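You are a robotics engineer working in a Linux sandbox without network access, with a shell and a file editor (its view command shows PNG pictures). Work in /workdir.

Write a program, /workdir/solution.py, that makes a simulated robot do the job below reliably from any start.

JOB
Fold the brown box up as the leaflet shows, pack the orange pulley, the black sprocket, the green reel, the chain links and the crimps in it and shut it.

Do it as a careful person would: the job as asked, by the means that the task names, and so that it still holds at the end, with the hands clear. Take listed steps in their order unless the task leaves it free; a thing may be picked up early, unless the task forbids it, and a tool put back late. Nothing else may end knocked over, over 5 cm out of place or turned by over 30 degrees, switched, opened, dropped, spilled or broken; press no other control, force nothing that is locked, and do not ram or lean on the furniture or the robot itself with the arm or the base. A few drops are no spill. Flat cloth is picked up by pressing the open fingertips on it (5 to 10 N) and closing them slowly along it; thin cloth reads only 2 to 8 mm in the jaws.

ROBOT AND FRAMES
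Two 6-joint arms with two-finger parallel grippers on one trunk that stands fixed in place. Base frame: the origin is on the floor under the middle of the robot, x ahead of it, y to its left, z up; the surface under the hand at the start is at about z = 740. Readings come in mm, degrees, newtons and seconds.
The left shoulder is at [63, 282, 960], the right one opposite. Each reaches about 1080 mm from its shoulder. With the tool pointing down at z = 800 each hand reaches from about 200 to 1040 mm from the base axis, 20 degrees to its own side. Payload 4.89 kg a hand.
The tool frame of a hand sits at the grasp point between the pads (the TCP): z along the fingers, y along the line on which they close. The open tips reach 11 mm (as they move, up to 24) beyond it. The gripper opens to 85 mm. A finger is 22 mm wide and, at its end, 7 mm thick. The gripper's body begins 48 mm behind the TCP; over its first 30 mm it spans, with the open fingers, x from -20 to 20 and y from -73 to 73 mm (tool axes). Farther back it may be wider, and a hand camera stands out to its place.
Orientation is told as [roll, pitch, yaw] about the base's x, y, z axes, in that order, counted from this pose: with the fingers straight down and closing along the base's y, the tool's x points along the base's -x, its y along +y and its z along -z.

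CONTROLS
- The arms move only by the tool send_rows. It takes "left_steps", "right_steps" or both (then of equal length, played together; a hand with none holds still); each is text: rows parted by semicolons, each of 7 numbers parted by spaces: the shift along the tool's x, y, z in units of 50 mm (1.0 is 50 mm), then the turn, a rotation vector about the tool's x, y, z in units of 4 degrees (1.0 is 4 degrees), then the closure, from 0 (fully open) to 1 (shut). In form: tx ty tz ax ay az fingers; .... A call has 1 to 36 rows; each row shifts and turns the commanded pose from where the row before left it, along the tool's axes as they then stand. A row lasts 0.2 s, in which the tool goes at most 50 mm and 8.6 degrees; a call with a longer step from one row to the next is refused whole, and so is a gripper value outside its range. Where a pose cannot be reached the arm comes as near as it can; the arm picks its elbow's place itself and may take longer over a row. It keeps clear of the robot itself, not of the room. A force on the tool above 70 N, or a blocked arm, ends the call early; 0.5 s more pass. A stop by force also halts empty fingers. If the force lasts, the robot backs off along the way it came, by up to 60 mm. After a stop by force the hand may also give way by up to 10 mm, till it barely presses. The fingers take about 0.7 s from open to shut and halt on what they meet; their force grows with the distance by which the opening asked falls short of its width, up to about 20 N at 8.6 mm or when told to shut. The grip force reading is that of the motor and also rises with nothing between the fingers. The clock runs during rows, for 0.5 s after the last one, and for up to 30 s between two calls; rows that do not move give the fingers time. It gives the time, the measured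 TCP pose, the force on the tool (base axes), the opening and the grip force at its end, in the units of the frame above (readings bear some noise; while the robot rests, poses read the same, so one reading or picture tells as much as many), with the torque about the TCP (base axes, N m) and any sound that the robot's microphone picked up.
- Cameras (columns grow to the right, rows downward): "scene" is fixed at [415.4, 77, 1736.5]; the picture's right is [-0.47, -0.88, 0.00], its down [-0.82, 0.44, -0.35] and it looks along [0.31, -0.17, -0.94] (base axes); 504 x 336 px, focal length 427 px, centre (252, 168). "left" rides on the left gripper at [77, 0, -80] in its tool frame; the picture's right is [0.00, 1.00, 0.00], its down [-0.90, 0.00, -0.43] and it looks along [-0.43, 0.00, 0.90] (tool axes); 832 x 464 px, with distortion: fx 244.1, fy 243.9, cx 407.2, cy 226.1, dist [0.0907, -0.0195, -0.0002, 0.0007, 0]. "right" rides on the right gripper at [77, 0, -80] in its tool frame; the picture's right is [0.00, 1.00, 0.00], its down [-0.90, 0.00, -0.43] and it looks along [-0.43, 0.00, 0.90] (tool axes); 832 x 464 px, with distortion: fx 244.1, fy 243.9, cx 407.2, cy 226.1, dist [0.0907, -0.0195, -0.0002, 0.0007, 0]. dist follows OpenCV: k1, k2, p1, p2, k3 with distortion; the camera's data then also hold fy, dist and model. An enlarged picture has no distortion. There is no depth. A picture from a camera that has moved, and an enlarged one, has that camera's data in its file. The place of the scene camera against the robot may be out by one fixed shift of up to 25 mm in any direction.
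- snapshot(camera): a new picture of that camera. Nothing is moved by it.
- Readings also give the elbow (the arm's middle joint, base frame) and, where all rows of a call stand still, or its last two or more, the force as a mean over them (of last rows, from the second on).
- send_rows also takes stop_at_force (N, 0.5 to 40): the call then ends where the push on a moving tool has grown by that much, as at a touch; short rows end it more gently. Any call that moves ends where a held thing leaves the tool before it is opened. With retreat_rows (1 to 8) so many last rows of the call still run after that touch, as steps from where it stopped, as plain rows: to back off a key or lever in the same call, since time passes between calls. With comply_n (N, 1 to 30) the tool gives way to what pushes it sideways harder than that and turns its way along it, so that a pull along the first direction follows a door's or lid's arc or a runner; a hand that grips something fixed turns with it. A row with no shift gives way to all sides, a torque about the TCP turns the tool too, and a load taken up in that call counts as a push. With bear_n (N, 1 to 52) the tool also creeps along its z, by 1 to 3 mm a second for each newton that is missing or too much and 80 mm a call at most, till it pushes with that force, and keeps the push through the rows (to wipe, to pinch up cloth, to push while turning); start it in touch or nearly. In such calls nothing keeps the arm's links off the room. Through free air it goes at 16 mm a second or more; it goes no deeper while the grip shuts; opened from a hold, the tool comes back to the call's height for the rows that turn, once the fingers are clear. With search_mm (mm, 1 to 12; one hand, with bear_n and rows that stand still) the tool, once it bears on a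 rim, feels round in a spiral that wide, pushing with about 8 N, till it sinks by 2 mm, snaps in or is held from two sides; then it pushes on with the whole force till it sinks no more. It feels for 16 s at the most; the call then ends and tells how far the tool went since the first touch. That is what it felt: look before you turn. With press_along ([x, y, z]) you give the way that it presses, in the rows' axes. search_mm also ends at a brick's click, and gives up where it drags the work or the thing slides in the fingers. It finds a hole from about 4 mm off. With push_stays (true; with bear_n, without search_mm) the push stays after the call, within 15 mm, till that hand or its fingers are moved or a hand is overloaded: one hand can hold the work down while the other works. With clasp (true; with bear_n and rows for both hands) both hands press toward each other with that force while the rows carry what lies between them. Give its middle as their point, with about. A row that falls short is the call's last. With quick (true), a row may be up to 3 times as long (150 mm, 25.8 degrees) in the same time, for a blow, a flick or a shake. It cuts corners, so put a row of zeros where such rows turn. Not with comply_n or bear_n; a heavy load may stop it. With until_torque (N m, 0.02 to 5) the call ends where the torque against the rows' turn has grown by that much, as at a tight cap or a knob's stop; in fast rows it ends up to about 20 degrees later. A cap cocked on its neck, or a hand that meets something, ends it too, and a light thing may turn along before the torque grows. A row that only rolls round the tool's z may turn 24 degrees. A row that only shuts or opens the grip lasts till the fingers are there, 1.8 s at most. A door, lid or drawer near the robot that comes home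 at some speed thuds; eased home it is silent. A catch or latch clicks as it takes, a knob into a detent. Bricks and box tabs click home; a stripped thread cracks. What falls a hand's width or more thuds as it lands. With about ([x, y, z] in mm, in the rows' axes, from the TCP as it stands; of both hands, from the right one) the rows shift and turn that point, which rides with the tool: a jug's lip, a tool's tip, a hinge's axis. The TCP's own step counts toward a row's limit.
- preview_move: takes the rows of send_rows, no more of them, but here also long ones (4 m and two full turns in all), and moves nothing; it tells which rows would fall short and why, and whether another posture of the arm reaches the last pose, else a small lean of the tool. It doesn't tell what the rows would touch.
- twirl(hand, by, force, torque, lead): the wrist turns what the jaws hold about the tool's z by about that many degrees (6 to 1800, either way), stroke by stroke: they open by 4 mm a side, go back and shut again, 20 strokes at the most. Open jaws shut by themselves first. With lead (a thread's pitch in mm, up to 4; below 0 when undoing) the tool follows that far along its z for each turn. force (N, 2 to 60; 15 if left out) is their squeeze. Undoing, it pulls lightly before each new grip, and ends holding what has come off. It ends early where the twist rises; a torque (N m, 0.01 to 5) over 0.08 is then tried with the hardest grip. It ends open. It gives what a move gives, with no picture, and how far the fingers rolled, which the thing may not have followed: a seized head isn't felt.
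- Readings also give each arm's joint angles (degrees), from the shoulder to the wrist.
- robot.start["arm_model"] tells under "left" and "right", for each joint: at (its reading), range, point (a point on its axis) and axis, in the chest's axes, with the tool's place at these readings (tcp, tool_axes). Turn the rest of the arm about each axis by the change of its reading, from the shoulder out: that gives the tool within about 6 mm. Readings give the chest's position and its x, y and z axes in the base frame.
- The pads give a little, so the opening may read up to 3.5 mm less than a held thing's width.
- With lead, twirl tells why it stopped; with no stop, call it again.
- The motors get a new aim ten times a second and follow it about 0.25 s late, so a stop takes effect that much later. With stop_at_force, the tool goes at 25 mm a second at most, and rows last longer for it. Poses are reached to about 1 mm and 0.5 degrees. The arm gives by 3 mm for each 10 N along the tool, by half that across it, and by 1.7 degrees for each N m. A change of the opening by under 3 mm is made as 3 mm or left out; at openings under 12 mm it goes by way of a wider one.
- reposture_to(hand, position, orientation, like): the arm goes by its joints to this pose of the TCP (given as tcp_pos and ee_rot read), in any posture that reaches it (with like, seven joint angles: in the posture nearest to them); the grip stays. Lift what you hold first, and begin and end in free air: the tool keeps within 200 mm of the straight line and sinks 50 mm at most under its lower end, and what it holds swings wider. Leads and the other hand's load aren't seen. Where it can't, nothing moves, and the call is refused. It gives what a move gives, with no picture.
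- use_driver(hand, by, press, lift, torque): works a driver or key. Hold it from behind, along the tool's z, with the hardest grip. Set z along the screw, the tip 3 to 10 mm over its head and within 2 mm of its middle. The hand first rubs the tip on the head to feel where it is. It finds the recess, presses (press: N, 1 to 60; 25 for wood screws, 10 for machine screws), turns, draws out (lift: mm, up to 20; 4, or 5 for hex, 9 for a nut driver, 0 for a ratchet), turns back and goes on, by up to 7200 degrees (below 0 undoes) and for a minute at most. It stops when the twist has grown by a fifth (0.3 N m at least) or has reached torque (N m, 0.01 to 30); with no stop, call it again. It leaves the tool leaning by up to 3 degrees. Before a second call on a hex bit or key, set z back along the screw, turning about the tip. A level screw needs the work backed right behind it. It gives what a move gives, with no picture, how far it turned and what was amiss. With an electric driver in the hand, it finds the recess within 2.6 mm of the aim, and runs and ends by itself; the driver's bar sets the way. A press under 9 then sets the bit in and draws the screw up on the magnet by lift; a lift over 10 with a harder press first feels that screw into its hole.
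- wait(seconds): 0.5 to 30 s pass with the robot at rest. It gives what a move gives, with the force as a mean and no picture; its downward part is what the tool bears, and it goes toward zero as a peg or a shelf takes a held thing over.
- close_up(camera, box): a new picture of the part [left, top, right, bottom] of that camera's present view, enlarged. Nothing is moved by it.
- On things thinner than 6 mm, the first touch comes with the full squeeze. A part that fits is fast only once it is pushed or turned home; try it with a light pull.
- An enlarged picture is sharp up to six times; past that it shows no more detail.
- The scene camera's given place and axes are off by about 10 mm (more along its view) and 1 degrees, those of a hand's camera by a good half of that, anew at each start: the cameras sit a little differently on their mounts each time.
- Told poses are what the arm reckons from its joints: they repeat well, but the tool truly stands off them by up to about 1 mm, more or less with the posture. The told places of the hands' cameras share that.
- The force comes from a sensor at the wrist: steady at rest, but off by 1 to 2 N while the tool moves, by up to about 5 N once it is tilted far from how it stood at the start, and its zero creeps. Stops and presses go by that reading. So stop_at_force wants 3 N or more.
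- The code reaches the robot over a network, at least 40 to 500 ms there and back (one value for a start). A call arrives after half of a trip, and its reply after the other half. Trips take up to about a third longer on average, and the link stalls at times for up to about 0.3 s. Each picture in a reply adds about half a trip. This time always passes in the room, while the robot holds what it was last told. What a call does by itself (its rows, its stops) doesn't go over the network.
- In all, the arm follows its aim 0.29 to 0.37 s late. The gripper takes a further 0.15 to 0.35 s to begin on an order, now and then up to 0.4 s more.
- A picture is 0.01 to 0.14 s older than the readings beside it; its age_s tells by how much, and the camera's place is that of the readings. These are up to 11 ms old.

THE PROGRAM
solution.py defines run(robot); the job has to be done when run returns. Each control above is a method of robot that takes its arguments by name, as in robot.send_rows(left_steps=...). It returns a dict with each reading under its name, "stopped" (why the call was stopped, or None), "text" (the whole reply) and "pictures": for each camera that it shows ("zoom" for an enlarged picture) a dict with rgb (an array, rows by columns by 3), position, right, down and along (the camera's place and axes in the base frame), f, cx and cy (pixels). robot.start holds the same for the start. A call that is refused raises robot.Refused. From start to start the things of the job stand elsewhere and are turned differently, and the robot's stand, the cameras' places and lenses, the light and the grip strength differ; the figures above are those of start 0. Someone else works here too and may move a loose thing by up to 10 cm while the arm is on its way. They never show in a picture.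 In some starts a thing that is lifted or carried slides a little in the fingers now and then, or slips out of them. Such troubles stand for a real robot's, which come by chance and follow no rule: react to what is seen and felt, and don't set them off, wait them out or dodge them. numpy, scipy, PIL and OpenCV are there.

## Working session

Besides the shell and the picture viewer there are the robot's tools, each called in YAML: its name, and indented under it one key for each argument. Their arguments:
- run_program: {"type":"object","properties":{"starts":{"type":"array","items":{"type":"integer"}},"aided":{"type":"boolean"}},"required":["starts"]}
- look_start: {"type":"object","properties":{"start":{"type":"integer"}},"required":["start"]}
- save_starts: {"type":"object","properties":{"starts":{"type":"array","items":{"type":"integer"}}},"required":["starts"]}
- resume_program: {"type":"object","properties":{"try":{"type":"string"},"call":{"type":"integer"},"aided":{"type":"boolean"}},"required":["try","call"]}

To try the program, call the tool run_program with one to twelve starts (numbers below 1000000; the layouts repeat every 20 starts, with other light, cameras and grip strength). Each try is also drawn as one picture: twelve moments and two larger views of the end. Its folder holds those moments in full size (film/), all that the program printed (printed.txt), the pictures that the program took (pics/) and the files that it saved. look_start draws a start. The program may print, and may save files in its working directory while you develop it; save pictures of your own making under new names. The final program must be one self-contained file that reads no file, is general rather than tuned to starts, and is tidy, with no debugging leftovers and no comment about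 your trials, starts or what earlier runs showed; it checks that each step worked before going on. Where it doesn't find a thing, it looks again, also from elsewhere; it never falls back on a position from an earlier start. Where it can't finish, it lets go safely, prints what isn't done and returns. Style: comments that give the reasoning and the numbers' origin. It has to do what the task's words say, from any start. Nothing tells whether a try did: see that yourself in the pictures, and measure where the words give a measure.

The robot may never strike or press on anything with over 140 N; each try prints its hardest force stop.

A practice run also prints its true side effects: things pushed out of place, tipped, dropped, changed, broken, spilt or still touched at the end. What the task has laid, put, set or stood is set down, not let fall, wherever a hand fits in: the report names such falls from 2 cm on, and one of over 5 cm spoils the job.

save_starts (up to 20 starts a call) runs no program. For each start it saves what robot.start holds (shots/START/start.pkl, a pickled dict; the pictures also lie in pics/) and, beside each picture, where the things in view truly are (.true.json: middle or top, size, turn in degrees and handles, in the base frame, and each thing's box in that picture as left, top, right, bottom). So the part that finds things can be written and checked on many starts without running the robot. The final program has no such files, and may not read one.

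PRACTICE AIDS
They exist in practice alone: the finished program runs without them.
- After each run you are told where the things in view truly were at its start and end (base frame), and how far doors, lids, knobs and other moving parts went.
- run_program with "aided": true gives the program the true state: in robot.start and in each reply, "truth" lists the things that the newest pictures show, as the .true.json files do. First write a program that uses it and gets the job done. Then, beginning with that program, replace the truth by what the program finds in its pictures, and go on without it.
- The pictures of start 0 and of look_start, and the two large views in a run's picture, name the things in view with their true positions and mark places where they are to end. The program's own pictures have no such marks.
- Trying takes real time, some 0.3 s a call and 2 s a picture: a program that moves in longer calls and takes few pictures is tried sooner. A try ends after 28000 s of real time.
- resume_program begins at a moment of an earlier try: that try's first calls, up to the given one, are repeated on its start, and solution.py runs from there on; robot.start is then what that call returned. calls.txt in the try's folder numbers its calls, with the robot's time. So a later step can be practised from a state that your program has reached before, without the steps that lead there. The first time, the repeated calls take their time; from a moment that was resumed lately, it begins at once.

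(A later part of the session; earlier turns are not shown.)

View /workdir/pics/m.png

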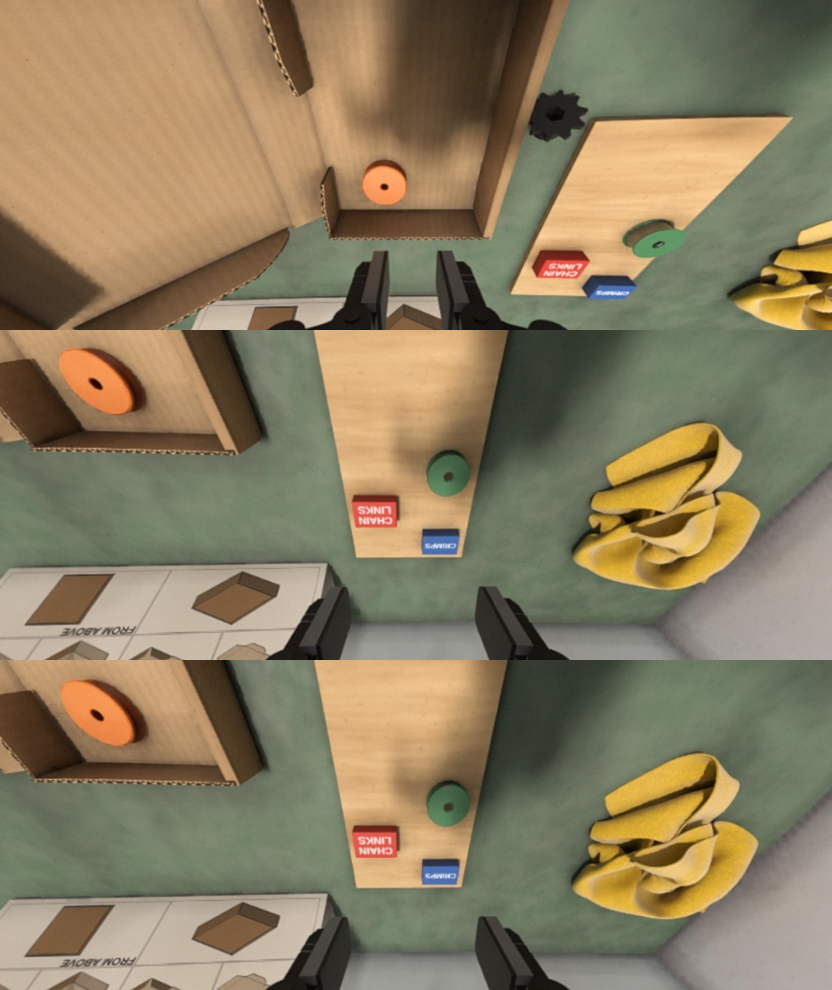

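```bash
cd /workdir && wc -l src/*.py && cat src/a_geometry.py src/b_blank.py
```

```text
   84 src/a_geometry.py
   97 src/b_blank.py
  273 src/c_vision.py
  180 src/c_x_parts.py
  152 src/d_hands.py
  748 src/e_job.py
   15 src/g_run.py
 1549 total
import re
from contextlib import suppress

import cv2
import numpy as np
from scipy.optimize import least_squares
from scipy.spatial.transform import Rotation

LEFT, RIGHT = 'left', 'right'
TABLE_Z = 740.0                 # given with the task; checked by touch before any fold
UP = np.array([0.0, 0.0, 1.0])


class Stuck(Exception):
    """A step did not work, and trying it again did not help."""


# ---------------------------------------------------------------- geometry

def sind(angle):
    return np.sin(np.radians(angle))


def cosd(angle):
    return np.cos(np.radians(angle))


def heading(azimuth):
    return np.array([cosd(azimuth), sind(azimuth), 0.0])


def turn(axis, angle):
    """Rotation matrix: `angle` degrees about the unit vector `axis`."""
    return Rotation.from_rotvec(np.radians(angle) * np.asarray(axis, float)).as_matrix()


def wrap(angle, period=360.0):
    return (angle + period / 2) % period - period / 2


FINGERS_DOWN = np.diag([-1.0, 1.0, -1.0])       # the tool's axes at roll = pitch = yaw = 0


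def tool(spin=0.0, lean=0.0, toward=0.0):
    """Tool axes: fingers down, spun about the vertical, the body then leant toward an azimuth.

    Spin 0 closes along y with the camera on the -x side; spin 90 closes along x.
    """
    return turn(heading(toward + 90), lean) @ turn(UP, spin) @ FINGERS_DOWN


def tip_reach(width):
    """How far the finger tips stand beyond the TCP: 11 mm open, 24 mm shut.

    The fingers swing on 57.5 mm links, which stand 37 mm outward when open.
    """
    return np.sqrt(57.5 ** 2 - (37 - (85.4 - width) / 2) ** 2) - 33


FINGER_WIDTH, FINGER_THICKNESS = 22.0, 7.5
KNUCKLE = 13.0                  # from pad face to the finger's back, from 6 mm above the tip on


def corner_drop(axes, width=0.0):
    """Height of the middle of the finger tips over their lowest corner."""
    return FINGER_WIDTH / 2 * abs(axes[2, 0]) + (width / 2 + FINGER_THICKNESS) * abs(axes[2, 1])


class Frame:
    """A frame that lies on the table, at (x, y) and turned by yaw."""

    def __init__(self, x=0.0, y=0.0, yaw=0.0):
        self.pose = np.array([x, y, yaw], float)
        self.origin = np.array([x, y, TABLE_Z])
        self.axes = turn(UP, yaw)

    def to_base(self, points):
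        return np.asarray(points, float) @ self.axes.T + self.origin

    def from_base(self, points):
        return (np.asarray(points, float) - self.origin) @ self.axes


TABLE = Frame()


# ---------------------------------------------------------------- the blank
# The box's frame has its origin under the middle of the base, v toward the front wall and u
# across. Sizes are in mm, measured on the flat blank with the hand cameras. The card is 3 mm
# thick and hinges in its middle plane.

CARD = 3.0
SIDE_U, WALL_V, EAR_V = 89.0, 81.5, 78.5        # creases of the sides, end walls and ears
WING_U, LID_V, FLAP_V = 85.0, -130.3, -283.0    # creases of the wings, the lid and its flap
RIDGE_V, INNER_V, INNER_END = 130.4, 136.5, 182.4
SIDE_HEIGHT, WING_HEIGHT, FLAP_HEIGHT = 48.0, 39.3, 39.0
RIDGE_Z = 52.0                                  # top of the rolled front wall
SIDES = {'near': -1, 'far': 1}                  # sign of u


def rectangle(u0, u1, v0, v1):
    return [(u0, v0), (u1, v0), (u1, v1), (u0, v1)]


def symmetric(half):
    return half + [(-u, v) for u, v in reversed(half)]


class Panel:
    """A flat piece of the blank: its outline, and the crease that ties it to its parent."""

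    def __init__(self, outline, parent=None, crease=(0, 0), outward=(0, 1)):
        self.outline = np.array(outline, float)
        self.parent = parent
        self.crease = np.array([crease[0], crease[1], CARD / 2])
        self.axis = np.array([outward[1], -outward[0], 0.0])
        # Points every 5 mm along the edges, clear of the corners, and the edges' directions.
        points, tangents = [], []
        for a, b in zip(self.outline, np.roll(self.outline, -1, axis=0)):
            length = np.linalg.norm(b - a)
            count = int((length - 2) // 5)
            for offset in (np.arange(count) - (count - 1) / 2) * 5:
                points.append((a + b) / 2 + (b - a) * offset / length)
                tangents.append((b - a) / length)
        self.edge = np.c_[points, np.full(len(points), CARD / 2)]
        self.tangent = np.c_[tangents, np.zeros(len(points))]


def make_panels():
    """The blank's panels, each after its parent."""
    panels = {
        'base': Panel(rectangle(-SIDE_U, SIDE_U, -WALL_V, WALL_V)),
        'front wall': Panel(rectangle(-90.5, 90.5, WALL_V, RIDGE_V), 'base', (0, WALL_V)),
        'ridge': Panel(rectangle(-86, 86, RIDGE_V, INNER_V), 'front wall', (0, RIDGE_V)),
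        'inner wall': Panel(symmetric([(86, INNER_V), (83, INNER_END), (66, INNER_END), (64, 185.4),
                                       (33, 185.4), (31, INNER_END)]), 'ridge', (0, INNER_V)),
        'back wall': Panel(rectangle(-SIDE_U, SIDE_U, LID_V, -WALL_V), 'base', (0, -WALL_V), (0, -1)),
        'lid': Panel(rectangle(-WING_U, WING_U, FLAP_V, LID_V), 'back wall', (0, LID_V), (0, -1)),
        'flap': Panel(symmetric([(80, FLAP_V), (68, FLAP_V - FLAP_HEIGHT)]), 'lid', (0, FLAP_V), (0, -1)),
    }
    for name, s in SIDES.items():
        def mirrored(outline):
            return [(s * u, v) for u, v in outline]
        panels[name + ' side'] = Panel(
            mirrored(rectangle(SIDE_U, SIDE_U + SIDE_HEIGHT, -EAR_V, EAR_V)), 'base', (s * SIDE_U, 0), (s, 0))
        panels[name + ' front ear'] = Panel(
            mirrored([(91.5, EAR_V), (135, EAR_V), (135, 118), (124.5, 137.3), (91.5, 137.3)]),
            name + ' side', (0, EAR_V))
        panels[name + ' back ear'] = Panel(
            mirrored([(92.3, -134), (125, -134), (135, -115), (135, -EAR_V), (92.3, -EAR_V)]),
            name + ' side', (0, -EAR_V), (0, -1))
        panels[name + ' wing'] = Panel(
            mirrored([(WING_U, -275.5), (124.3, -260.5), (124.3, -180), (117, -165), (108, -152), (101, -144),
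                      (93, -138.8), (WING_U, -137.3)]), 'lid', (s * WING_U, 0), (s, 0))
    return panels


PANELS = make_panels()


def folded(angles, frame=None):
    """For each panel, the rotation and shift from the flat blank to where it stands.

    Creases left out of `angles` are flat. The result is in the base frame if `frame` is given.
    """
    places = {'base': (frame.axes, frame.origin) if frame else (np.eye(3), np.zeros(3))}
    for name, panel in PANELS.items():
        if panel.parent:
            rotation, shift = places[panel.parent]
            if angles.get(name):
                fold = turn(panel.axis, angles[name])
                rotation, shift = rotation @ fold, rotation @ (panel.crease - fold @ panel.crease) + shift
            places[name] = rotation, shift
    return places


def slab(name, places):
    """The corners of a panel's two faces."""
    rotation, shift = places[name]
    outline = PANELS[name].outline
    return [np.c_[outline, np.full(len(outline), z)] @ rotation.T + shift for z in (0.0, CARD)]
```

```bash
cd /workdir && cat src/c_vision.py
```

```text
# ---------------------------------------------------------------- seeing the box
# Things are told apart by the logs of colour ratios, which shadows leave alone, counted from the
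# green table's own values in the same picture:
#               red / green     red / blue
#     floor        +0.16           +0.1
#     card      +0.2 to +0.6    +0.3 to +0.9     (the more where card lights card)

class View:
    """A hand camera's picture without distortion, and where the camera stood."""

    def __init__(self, hand, picture, mount):
        self.hand = hand
        self.focal = np.array([picture['f'], picture.get('fy', picture['f'])])
        self.centre = np.array([picture['cx'], picture['cy']])
        matrix = np.diag([*self.focal, 1.0])
        matrix[:2, 2] = self.centre
        self.rgb = cv2.undistort(picture['rgb'].astype(np.float32), matrix,
                                 np.array(picture.get('dist', np.zeros(5)), float))
        self.told_position = np.array(picture['position'], float)
        self.told_axes = np.array([picture['right'], picture['down'], picture['along']], float)
        self.set_mount(mount)

        self.smooth = cv2.GaussianBlur(self.rgb, (0, 0), 0.9) + 4      # + 4: black has no hue
        self.light = self.smooth.max(axis=2)
        red, warm = (np.log(self.smooth[..., 0] / self.smooth[..., k]) for k in (1, 2))
        greenish = (red < -0.04) & (warm > red + 0.03) & (self.light > 50)
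        self.red = red - (np.median(red[greenish]) if greenish.sum() > 1000 else -0.13)
        self.warm = warm - (np.median(warm[greenish]) if greenish.sum() > 1000 else 0.05)
        self.table = (abs(self.red) < 0.085) & (abs(self.warm) < 0.15) & (self.light > 30)
        self.card = (self.red > 0.13) & (self.red < 0.7) & (self.warm > 0.22) & (self.light > 40)
        self.backdrop = self.table | (self.warm < 0.18) & (self.light > 55)

    def set_mount(self, mount):
        """Corrects the told place by the mount's error: a shift (mm) and a turn (degrees)."""
        self.position = self.told_position + mount[:3] @ self.told_axes
        self.axes = Rotation.from_rotvec(np.radians(mount[3:])).as_matrix() @ self.told_axes

    def project(self, points):
        local = (points - self.position) @ self.axes.T
        return local[..., :2] / np.maximum(local[..., 2:], 10.0) * self.focal + self.centre

    def on_plane(self, pixels, z):
        """Where the rays of these pixels meet the level plane at height z."""
        pixels = np.asarray(pixels, float)
        rays = np.concatenate([(pixels - self.centre) / self.focal, np.ones(pixels.shape[:-1] + (1,))], -1)
        rays = rays @ self.axes
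        return self.position + rays * (z - self.position[2]) / np.minimum(rays[..., 2:], -0.05)

    @staticmethod
    def lookup(image, pixels):
        """The image's nearest values; zero outside it."""
        column, row = np.moveaxis(np.round(pixels).astype(int), -1, 0)
        inside = (column >= 0) & (column < image.shape[1]) & (row >= 0) & (row < image.shape[0])
        return image[np.where(inside, row, 0), np.where(inside, column, 0)] * inside

    def paint(self, polygons):
        """A mask of the picture, set where any of these polygons (base frame) would show."""
        mask = np.zeros(self.red.shape, np.uint8)
        for polygon in polygons:
            corners = np.clip(self.project(polygon), -2e4, 2e4)
            cv2.fillPoly(mask, [np.round(corners * 16).astype(np.int32)], 1, shift=4)
        return mask


class Outline:
    """Points of the box that should lie on its outline in a view, and where that is seen to run."""

    def __init__(self, view, places):
        self.view = view
        covered = view.paint([face for name in PANELS for face in slab(name, places)])
        names, points, normals = [], [], []
        for index, (name, panel) in enumerate(PANELS.items()):
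            rotation, shift = places[name]
            middle = panel.edge @ rotation.T + shift
            pixel = view.project(middle)
            along = view.project(middle + panel.tangent @ rotation.T) - pixel
            across = along[:, ::-1] * [1, -1] / np.maximum(np.linalg.norm(along, axis=1, keepdims=True), 1e-6)
            thickness = view.project(middle + rotation[:, 2]) - pixel
            for normal in (across, -across):
                # Of the edge's two faces, the one that stands farther out draws the outline.
                point = panel.edge + np.outer(np.sign((thickness * normal).sum(1)), UP * CARD / 2)
                rim = view.project(point @ rotation.T + shift)
                free = view.lookup(view.light, rim) > 5
                for distance in (2.5, 4.5):
                    free &= view.lookup(covered, rim + distance * normal) == 0
                names.append(np.full(free.sum(), index))
                points.append(point[free])
                normals.append(normal[free])
        self.panel, self.point, self.normal = map(np.concatenate, (names, points, normals))
        self.found = np.zeros(len(self.panel), bool)
        self.seen = np.zeros((len(self.panel), 2))

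    def placed(self, places):
        rotations, shifts = (np.array(part)[self.panel] for part in zip(*places.values()))
        return np.einsum('nij,nj->ni', rotations, self.point) + shifts

    def match(self, places, reach):
        """Seeks across the outline, `reach` pixels each way, for the nearest step off the card."""
        if not len(self.panel):
            return
        view, rim = self.view, self.view.project(self.placed(places))
        steps = np.arange(-reach - 3, reach + 3.1, 0.5)
        pixels = (rim[:, None] + steps[:, None] * self.normal[:, None]).astype(np.float32)
        colour = cv2.remap(view.smooth, pixels[..., 0], pixels[..., 1], cv2.INTER_LINEAR,
                           borderMode=cv2.BORDER_REPLICATE)
        warm = np.log(colour[..., 0] / colour[..., 2])
        # The step lies where the colour is an even mix of those 2.5 pixels to either side.
        count = len(steps) - 11
        inner, here, after, outer = (slice(k, k + count) for k in (0, 5, 6, 11))
        mix = colour[:, inner] + colour[:, outer]
        level = np.log(mix[..., 0] / mix[..., 2])
        before, behind = warm[:, here] - level, warm[:, after] - level
        step = (view.lookup(view.card, pixels[:, inner]) & view.lookup(view.backdrop, pixels[:, outer])
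                & (before >= -0.004) & (behind < 0.004) & (before > behind))
        offset = steps[here] + 0.5 * before / np.maximum(before - behind, 1e-6)
        best = np.argmin(np.where(step, abs(offset), np.inf), axis=1)
        rows = np.arange(len(best))
        self.found = step[rows, best]
        self.seen = rim + np.where(self.found, offset[rows, best], 0)[:, None] * self.normal

    def errors(self, places):
        return ((self.view.project(self.placed(places)) - self.seen) * self.normal).sum(1)[self.found]

    def tally(self, places):
        """How many points agree with the picture, and how many have bare table on their card side."""
        inside = self.view.project(self.placed(places)) - 3.5 * self.normal
        return int((abs(self.errors(places)) < 1.5).sum()), int(self.view.lookup(self.view.table, inside).sum())


def search_box(view, frame, angles, shift, swing):
    """Tries all places within `shift` mm and `swing` degrees; gives the one that suits the view best."""
    places = folded(angles, frame)
    outline = Outline(view, places)
    if len(outline.panel) < 20:
        return frame
    pick = slice(None, None, max(1, len(outline.panel) // 120))
    rim = outline.placed(places)[pick]
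    outward = outline.normal[pick] @ view.axes[:2]
    outward -= np.outer(outward[:, 2], np.ones(3)) * (rim - view.position) / (rim - view.position)[:, 2:]
    outward /= np.linalg.norm(outward, axis=1, keepdims=True)
    evidence = view.card.astype(np.float32) - view.table
    best = frame.pose
    for step, shift, swing in ((10.0, shift, swing), (3.0, 12.0, 4.0)):
        probes = [frame.from_base(rim + side * step * outward) for side in (-1, 1)]
        grid = np.mgrid[-shift:shift + 1:step, -shift:shift + 1:step].reshape(2, -1).T + best[:2]
        offsets = np.c_[grid, np.zeros(len(grid))][:, None]
        scores = []
        for yaw in best[2] + np.arange(-swing, swing + 0.1, step / 3):
            inside, outside = (view.lookup(evidence, view.project(Frame(0, 0, yaw).to_base(p) + offsets))
                               for p in probes)
            score = (inside - outside).sum(1)
            scores.append((score.max(), *grid[score.argmax()], yaw))
        best = np.array(max(scores)[1:])
    return Frame(*best)


def search_crease(view, frame, angles, name, board):
    """Tries all angles of one crease; gives the one that covers most card and least backdrop.

    Of angles that the view cannot tell apart, it is the one nearest to what is expected.
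    """
    evidence = (view.card * 1.0 - view.backdrop) * (1 - view.paint([board.corners]))
    scores = {}
    for angle in range(0, 111, 5):
        places = folded({**angles, name: angle}, frame)
        covered = view.paint([face for panel in PANELS for face in slab(panel, places)])
        scores[angle] = evidence[covered > 0].sum() - 3 * abs(angle - angles[name])
    return max(scores, key=scores.get)


class Fit:
    """Fits the box's outline to views: its place, its loose creases and, if asked, the camera mounts.

    `doubts` tells for each loose crease how far, in degrees, it may be off the given angle.
    """

    def __init__(self, views, frame, angles, doubts, mounts=None):
        hands = list(mounts or ())
        start = np.concatenate([frame.pose, [angles.get(name, 0.0) for name in doubts]]
                               + [mounts[hand] for hand in hands])
        # The mounts are off by about 5 mm and 0.5 degrees, as the task says.
        spread = np.concatenate([[30, 30, 10], list(doubts.values())] + [[5, 5, 5, 0.6, 0.6, 0.6]] * len(hands))

        def adopt(values):
            self.frame = Frame(*values[:3])
            self.angles = {**angles, **dict(zip(doubts, values[3:]))}
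            self.mounts = dict(zip(hands, values[3 + len(doubts):].reshape(-1, 6)))
            for view in views:
                if view.hand in self.mounts:
                    view.set_mount(self.mounts[view.hand])
            return folded(self.angles, self.frame)

        def residuals(values, outlines, tolerance):
            places = adopt(values)
            errors = np.concatenate([outline.errors(places) for outline in outlines])
            # Errors along one edge go together, so a point counts as good to only two pixels;
            # those beyond the tolerance count ever less.
            soft = np.sign(errors) * tolerance * np.sqrt(np.log1p((errors / tolerance) ** 2))
            return np.concatenate([soft / 2, (values - start) / spread])

        values = start
        for reach in (16, 8, 4, 3):
            places = adopt(values)
            outlines = [Outline(view, places) for view in views]
            for outline in outlines:
                outline.match(places, reach)
            result = least_squares(residuals, values, args=(outlines, reach / 4), x_scale=spread, max_nfev=12)
            values = result.x
        places = adopt(values)
        self.outlines = outlines
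        self.tallies = [outline.tally(places) for outline in outlines]
        self.sigma = np.sqrt(np.diag(np.linalg.inv(result.jac.T @ result.jac)))
        self.doubts = dict(zip(doubts, self.sigma[3:]))

    def agrees(self):
        """True if every view bears the fit out."""
        return all(agree >= 30 and deny <= 0.1 * agree for agree, deny in self.tallies)

    def sound(self):
        """True if the views also fix the box's place well enough to work by."""
        return self.agrees() and max(self.sigma[:2]) < 2.0 and self.sigma[2] < 0.9


class Board:
    """The board that the parts lie on."""

    SIZE, HEIGHT = np.array([250.0, 150.0]), 10.0

    def __init__(self, frame):
        self.frame = frame
        length, width = self.SIZE / 2
        self.corners = frame.to_base([(u, v, self.HEIGHT) for u, v in rectangle(-length, length, -width, width)])
        self.near_y = self.corners[:, 1].min()

    def carries(self, point):
        return bool((abs(self.frame.from_base(point)[:2]) < self.SIZE / 2).all())


def map_table(views, frame):
    """From views of the flat blank: the x of the table's front edge, and the board."""
    cell = 2.0
    x, y = np.mgrid[300:1100:cell, -600:500:cell]

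    def votes(z, evidence):
        points = np.stack([x, y, np.full_like(x, z)], -1)
        total = np.zeros(x.shape)
        for view in views:
            ahead = (points - view.position) @ view.axes[2] > 50
            total += view.lookup(evidence(view), view.project(points)) * ahead
        return total

    # The table begins where, coming from the robot, most of the floor is behind and green ahead.
    green = votes(TABLE_Z, lambda view: view.table * 2.0 - (view.light > 50))
    blank = np.zeros(x.shape, np.uint8)
    for name in PANELS:
        corners = (slab(name, folded({}, frame))[0][:, :2] - (x[0, 0], y[0, 0])) / cell
        cv2.fillPoly(blank, [np.round(corners[:, ::-1]).astype(np.int32)], 1)
    blank = cv2.dilate(blank, np.ones((7, 7))) > 0
    near = (abs(y - frame.pose[1] - 50) < 350) & (x < frame.pose[0]) & ~blank
    edge = x[np.argmin(np.cumsum((np.sign(green) * near).sum(1))), 0] + cell / 2

    # The board has the card's colour; the duster is far more yellow.
    wood = votes(TABLE_Z + Board.HEIGHT, lambda view: (view.card & (view.warm < 0.7)) * 1.0 - view.table) > 0
    wood &= ~blank & (x > edge + 20) & (y > frame.pose[1])
    wood = cv2.morphologyEx(wood.astype(np.uint8), cv2.MORPH_OPEN, np.ones((3, 3)))
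    for contour in cv2.findContours(wood, cv2.RETR_EXTERNAL, cv2.CHAIN_APPROX_SIMPLE)[0]:
        (column, row), size, angle = cv2.minAreaRect(contour)
        if np.allclose(np.sort(size) * cell, np.sort(Board.SIZE), atol=30):
            yaw = wrap(-angle + 90 * (size[0] > size[1]), 180)
            return edge, Board(Frame(x[0, 0] + row * cell, y[0, 0] + column * cell, yaw))
    return edge, None
```

```bash
cd /workdir && cat src/c_x_parts.py src/d_hands.py
```

```text
# ---------------------------------------------------------------- the parts
# Sizes are in mm, measured with the hand cameras.

def ring(radius, *heights):
    return [(*radius * heading(a)[:2], z) for z in heights for a in range(0, 360, 15)]


def block(length, width, height):
    corners = np.array(rectangle(-length / 2, length / 2, -width / 2, width / 2))
    return [(*point, z) for z in (0, height) for a, b in zip(corners, np.roll(corners, -1, axis=0))
            for point in np.linspace(a, b, 8, endpoint=False)]


class Shape:
    """One way for a part to lie: points on its rims, and the azimuths along which jaws can hold it.

    The finger tips hold it at height `grip`. Of the points, those in `sure` always show its colour.
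    """

    def __init__(self, points, ways, grip=5.0, sure=None):
        self.points, self.sure = np.array(points), np.array(sure or points)
        self.ways, self.grip = ways, grip

    def width(self, way):
        return np.ptp(self.points[self.points[:, 2] > self.grip] @ heading(way))

    def tipped(self):
        """The same on its edge, as it may land after a slip."""
        points = self.points @ turn([1, 0, 0], 90)
        return Shape(points - [0, np.ptp(points[:, 1]) / 2, points[:, 2].min()], [90], 12.0)

    def flipped(self):
        return Shape(self.points * [1, 1, -1] + UP * self.points[:, 2].max(), self.ways, self.grip)


class Part:
    """A thing to pack, and its slot (u, v) in the box.

    `colour` tells for each pixel of a view how much it is like the part. Colours come out
    stronger or weaker with camera and light, so the outline is tried at several `levels`;
    a fair share of what lies within must reach `core`.
    """

    def __init__(self, shape, slot, colour, levels, core, lopsided=False):
        self.shapes = [shape, shape.tipped()] + [shape.flipped()] * lopsided
        self.slot, self.colour, self.levels, self.core = slot, colour, levels, core


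# As a View's red and warm, the parts read: pulley 0.7 and 1.1, sprocket 0.17 and 0.05,
# reel -0.3 and -0.15, chain links 0.9 and 0.85, crimps -0.3 and -0.9.
ANY_WAY, BY_SIDES = range(0, 180, 15), (0, 90)
PARTS = {
    'orange pulley': Part(Shape(ring(22, 0, 16), ANY_WAY), (48, -24),
                          lambda view: view.red * (abs(view.warm - view.red - 0.5) < 0.32),
                          (0.45, 0.52, 0.59, 0.66), 0.55),
    'black sprocket': Part(Shape(ring(21.5, 0, 3) + ring(11.7, 17), ANY_WAY, grip=8.0), (-49, -22),
                           lambda view: (0.5 - view.warm) * (view.red > 0.08) * (view.light > 6) * (view.light < 150),
                           (0.2, 0.3, 0.38), 0.33, lopsided=True),
    'green reel': Part(Shape(ring(22, 0, 18), ANY_WAY, sure=ring(22, 18)), (-1, -37),
                       lambda view: (0.2 - view.red) * (view.warm > view.red - 0.1),
                       (0.12, 0.22, 0.3, 0.38), 0.36),
    'chain links': Part(Shape(block(50, 34, 18), BY_SIDES), (28, 31),
                        lambda view: view.red * (view.warm < view.red + 0.14), (0.4, 0.55, 0.7), 0.65),
    'crimps': Part(Shape(block(46, 30, 18), BY_SIDES), (-30, 31),
                   lambda view: -view.warm * (view.warm < view.red - 0.2), (0.2, 0.35, 0.5), 0.45),
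}
FINGER_ROW = 264                # below this row, a hand's camera sees its own fingers


class Sighting:
    """A part where it lies: its shape, the middle of its foot (base frame) and its yaw."""

    def __init__(self, shape, foot, yaw):
        self.shape, self.foot, self.yaw = shape, np.array(foot, float), yaw

    def placed(self, points=None):
        return (self.shape.points if points is None else points) @ turn(UP, self.yaw).T + self.foot


def fit_part(view, hull, shape, foot, yaw):
    """Lays a shape into a blob's convex hull; gives what is left amiss (mm) and the sighting.

    They are compared by how far each reaches in 24 directions of the picture. Blur takes
    about two pixels off a blob all round, which is fitted too.
    """
    directions = np.array([heading(a)[:2] for a in range(0, 360, 15)]).T
    seen = (hull @ directions).max(axis=0)
    scale = (foot - view.position) @ view.axes[2] / view.focal[0]

    def sighting(values):
        return Sighting(shape, (*values[:2], foot[2]), values[2] * (shape.ways is not ANY_WAY))

    def residuals(values):
        least, most = ((view.project(sighting(values).placed(points)) @ directions).max(axis=0)
                       for points in (shape.sure, shape.points))
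        whole = seen + values[3]
        return np.append((np.clip(whole, least, most) - whole) * scale, values[3] - 2)

    result = least_squares(residuals, [*foot[:2], yaw, 2], loss='soft_l1', x_scale=[1, 1, 3, 1], max_nfev=15)
    return np.sqrt(np.mean(result.fun ** 2)), sighting(result.x)


def find_part(view, part, ground, handicaps):
    """The best sighting of a part in a view, or None.

    `ground` tells the height under a point, `handicaps` what speaks against each of its shapes (mm).
    """
    colour, fits = part.colour(view)[:FINGER_ROW], []
    for level in part.levels:
        mask = cv2.medianBlur((colour > level).astype(np.uint8), 3)
        for contour in cv2.findContours(mask, cv2.RETR_EXTERNAL, cv2.CHAIN_APPROX_SIMPLE)[0]:
            hull = cv2.convexHull(contour)
            if cv2.contourArea(contour) < max(100, 0.6 * cv2.contourArea(hull)):
                continue
            hull = hull[:, 0].astype(float)
            rim = view.on_plane(hull, TABLE_Z + 15)
            foot = (rim.min(axis=0) + rim.max(axis=0)) / 2
            inside = cv2.drawContours(np.zeros_like(mask), [contour], 0, 1, cv2.FILLED) > 0
            if not 25 < np.ptp(rim, axis=0).max() < 110 or np.percentile(colour[inside], 85) < part.core:
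                continue
            foot[2] = ground(foot)
            for shape, handicap in zip(part.shapes, handicaps):
                for yaw in (0,) if shape.ways is ANY_WAY else (0, 60, 120):
                    error, sighting = fit_part(view, hull, shape, foot, yaw)
                    if error < (2.2 if shape.ways is ANY_WAY or shape is part.shapes[0] else 1.5):
                        fits.append((error + handicap, sighting))
    return min(fits, key=lambda fit: fit[0], default=(None, None))[1]


# ---------------------------------------------------------------- room for the hand

def room_for_hand(tips, axes, width, obstacles):
    """For each place of the finger tips, how near the hand comes to any of these points.

    The hand's half sizes, along and across the closing line, are tabled by height over the tips:
    fingers, knuckles, linkage and body. The camera is a ball beside it.
    """
    x, y, z = np.moveaxis((obstacles - tips[:, None]) @ axes, -1, 0)
    finger = width / 2
    along = np.interp(-z, (5, 6, 38, 46, 100), (finger + FINGER_THICKNESS, finger + KNUCKLE, finger + KNUCKLE, finger + 31, 73))
    across = np.interp(-z, (36, 40, 95, 110), (FINGER_WIDTH / 2, 20, 20, 54))
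    hand = np.linalg.norm(np.maximum([abs(x) - across, abs(y) - along, z], 0), axis=0)
    camera = np.linalg.norm([x - 81, y, z + 92 + tip_reach(width)], axis=0) - 34
    return np.minimum(hand, camera).min(axis=1)


def margin(points):
    """How far an outline keeps within the part of the base that the lid's wings and flap leave free."""
    u, v = points[..., 0], points[..., 1]
    return np.minimum(75.5 - abs(u), 63 - abs(v + 1.5)).min(axis=-1)


def gap(outlines, other):
    """The clear distance between convex outlines and another one; below zero where they overlap."""
    directions = np.array([heading(a) for a in range(0, 360, 15)]).T
    return ((other @ directions).min(axis=0) - (outlines @ directions).max(axis=-2)).max(axis=-1)


def cramp(room):
    """What tight room is worth in mm of detour: 5 mm cover the errors of camera and arm."""
    return np.where(room > 0.5, 12 * np.maximum(0, 5 - room), np.inf)


def leaning(spin, lean=15):
    """Tool axes that close level, with the hand leant toward its camera for more reach."""
    return tool(spin, lean, spin + 180)


def angle_between(pose, other):
    return np.degrees(Rotation.from_matrix(pose.axes.T @ other.axes).magnitude())


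SPARE_OPENING = 14.0            # over a part's width, on the way down round it
CARRY_Z = RIDGE_Z + 22          # of the finger tips: what they hold then passes 10 mm over the walls


def aloft(pose):
    return Pose([*pose.tip[:2], CARRY_Z], pose.axes, pose.width)


# ---------------------------------------------------------------- moving the hands

class Pose:
    """Where the middle of the finger tips is to be, the tool's axes and the opening.

    What is left out stays as it was.
    """

    def __init__(self, tip=None, axes=None, width=None):
        self.tip = None if tip is None else np.array(tip, float)
        self.axes, self.width = axes, width

    def after(self, other):
        return Pose(*(old if new is None else new for new, old in zip(vars(self).values(), vars(other).values())))


class Hands:
    """Both arms. Poses and forces are given in `frame`, which follows the box."""

    def __init__(self, robot):
        self.robot = robot
        self.reading = robot.start
        self.frame = TABLE
        self.aim = {hand: self.tcp(hand) for hand in (LEFT, RIGHT)}
        self.width = {hand: min(85.0, self.opening(hand)) for hand in (LEFT, RIGHT)}
        self.zero = {hand: np.zeros(3) for hand in (LEFT, RIGHT)}
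        self.clicks = 0

    def call(self, control, **arguments):
        self.reading = getattr(self.robot, control)(**arguments)
        for heard in re.findall(r'heard:(.*)', self.reading['text']):
            self.clicks += heard.count('click')
        return self.reading

    def wait(self, seconds):
        self.call('wait', seconds=seconds)

    def tcp(self, hand):
        angles = self.reading[hand + '_ee_rot']
        return (np.array(self.reading[hand + '_tcp_pos'], float),
                Rotation.from_euler('xyz', angles, degrees=True).as_matrix() @ FINGERS_DOWN)

    def opening(self, hand):
        return float(self.reading[hand + '_width'])

    def as_pose(self, tcp, width):
        position, axes = tcp
        return Pose(self.frame.from_base(position + axes[:, 2] * tip_reach(width)), self.frame.axes.T @ axes, width)

    def pose(self, hand):
        return self.as_pose(self.tcp(hand), self.opening(hand))

    def aimed(self, hand):
        return self.as_pose(self.aim[hand], self.width[hand])

    def force(self, hand):
        """The push on the tool, counted from where it last stood free."""
        return (np.array(self.reading[hand + '_wrist_force'], float) - self.zero[hand]) @ self.frame.axes

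    def as_row(self, pose):
        axes = self.frame.axes @ pose.axes
        return self.frame.to_base(pose.tip) - axes[:, 2] * tip_reach(pose.width), axes, pose.width

    def steps(self, hand, path, step, swing):
        """The path cut into rows: places and axes of the TCP, with their openings."""
        rows, here = [], self.aimed(hand)
        for goal in path:
            goal = goal.after(here)
            twist = Rotation.from_matrix(here.axes.T @ goal.axes).as_rotvec()
            count = max(1.0, np.linalg.norm(goal.tip - here.tip) / step, np.degrees(np.linalg.norm(twist)) / swing)
            count = int(np.ceil(count - 1e-6))
            for part in np.arange(1, count + 1) / count:
                rows.append(self.as_row(Pose(here.tip + (goal.tip - here.tip) * part,
                                             here.axes @ Rotation.from_rotvec(twist * part).as_matrix(),
                                             here.width + (goal.width - here.width) * part)))
            here = goal
        return rows

    def as_text(self, hand, rows):
        """The rows as send_rows takes them. The hand's aim moves on to the last."""
        text = []
        for position, axes, width in rows:
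            last_position, last_axes = self.aim[hand]
            twist = np.degrees(Rotation.from_matrix(last_axes.T @ axes).as_rotvec())
            numbers = [*(position - last_position) @ last_axes / 50, *twist / 4, np.clip(1 - width / 85, 0, 1)]
            text.append(' '.join('%.5f' % number for number in numbers))
            self.aim[hand], self.width[hand] = (position, axes), width
        return ';'.join(text)

    def reaches(self, hand, *path):
        aim, width = self.aim[hand], self.width[hand]
        text = self.as_text(hand, [self.as_row(pose) for pose in path])
        self.aim[hand], self.width[hand] = aim, width
        return 'fall short' not in self.robot.preview_move(**{hand + '_steps': text})['text']

    def move(self, hand, *path, step=35.0, swing=8.0, carrying=False, **options):
        """Moves through the poses, at most `step` mm and `swing` degrees a row.

        Gives True if the move ended at a touch that was asked for, or at the loss of what is carried.
        """
        rows = self.steps(hand, path, step, swing)
        while rows:
            stopped = self.call('send_rows', **{hand + '_steps': self.as_text(hand, rows[:36])}, **options)['stopped']
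            if not stopped:
                rows = rows[36:]
                continue
            row = re.search(r'row (\d+)', stopped)
            done = min(int(row.group(1)) if row else 36, len(rows))
            self.aim[hand], self.width[hand] = self.tcp(hand), rows[done - 1][2]
            if 'left the tool' in stopped and not carrying:
                # Card that slides between the fingers is taken for a thing let slip.
                rows = rows[max(1, min(done, len(rows)) - 1):]
            elif 'left the tool' in stopped or 'stop_at_force' in options:
                return True
            else:
                raise Stuck('the %s hand was stopped (%s)' % (hand, stopped))
        return False

    def go(self, hand, *path, **options):
        """Moves through free air and comes to rest; takes the aim and the force's zero from there."""
        stopped = self.move(hand, *path, Pose(), Pose(), **options)
        self.aim[hand] = self.tcp(hand)
        self.zero[hand] = np.array(self.reading[hand + '_wrist_force'], float)
        return stopped

    def shift(self, hand, offset, width=None, **options):
        self.go(hand, Pose(self.aimed(hand).tip + offset, width=width), **options)

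    def bear(self, hand, force):
        """Presses straight down from just above a surface, and keeps pressing while the other hand works."""
        down = self.aim[hand][1].T @ -UP
        for _ in range(3):
            self.move(hand, *[Pose()] * 14, bear_n=force, push_stays=True, press_along=[float(d) for d in down])
            self.aim[hand] = self.tcp(hand)
            if self.force(hand)[2] > 0.7 * force:
                return
        raise Stuck('the %s hand found nothing to press on' % hand)

    def let_up(self, hand, height=15.0):
        """Ends a press. The arm gives by up to 27 mm under it, which has to be taken back first."""
        self.aim[hand] = self.tcp(hand)
        self.shift(hand, UP * (height + 25), step=10)

    def holding(self, hand):
        """True if something keeps the jaws from shutting as far as they were asked to."""
        return self.opening(hand) > self.width[hand] + 3

    def release(self, hand):
        self.width[hand] = self.opening(hand)
        self.move(hand, *[Pose(width=min(85, self.width[hand] + 10))] * 5)
```

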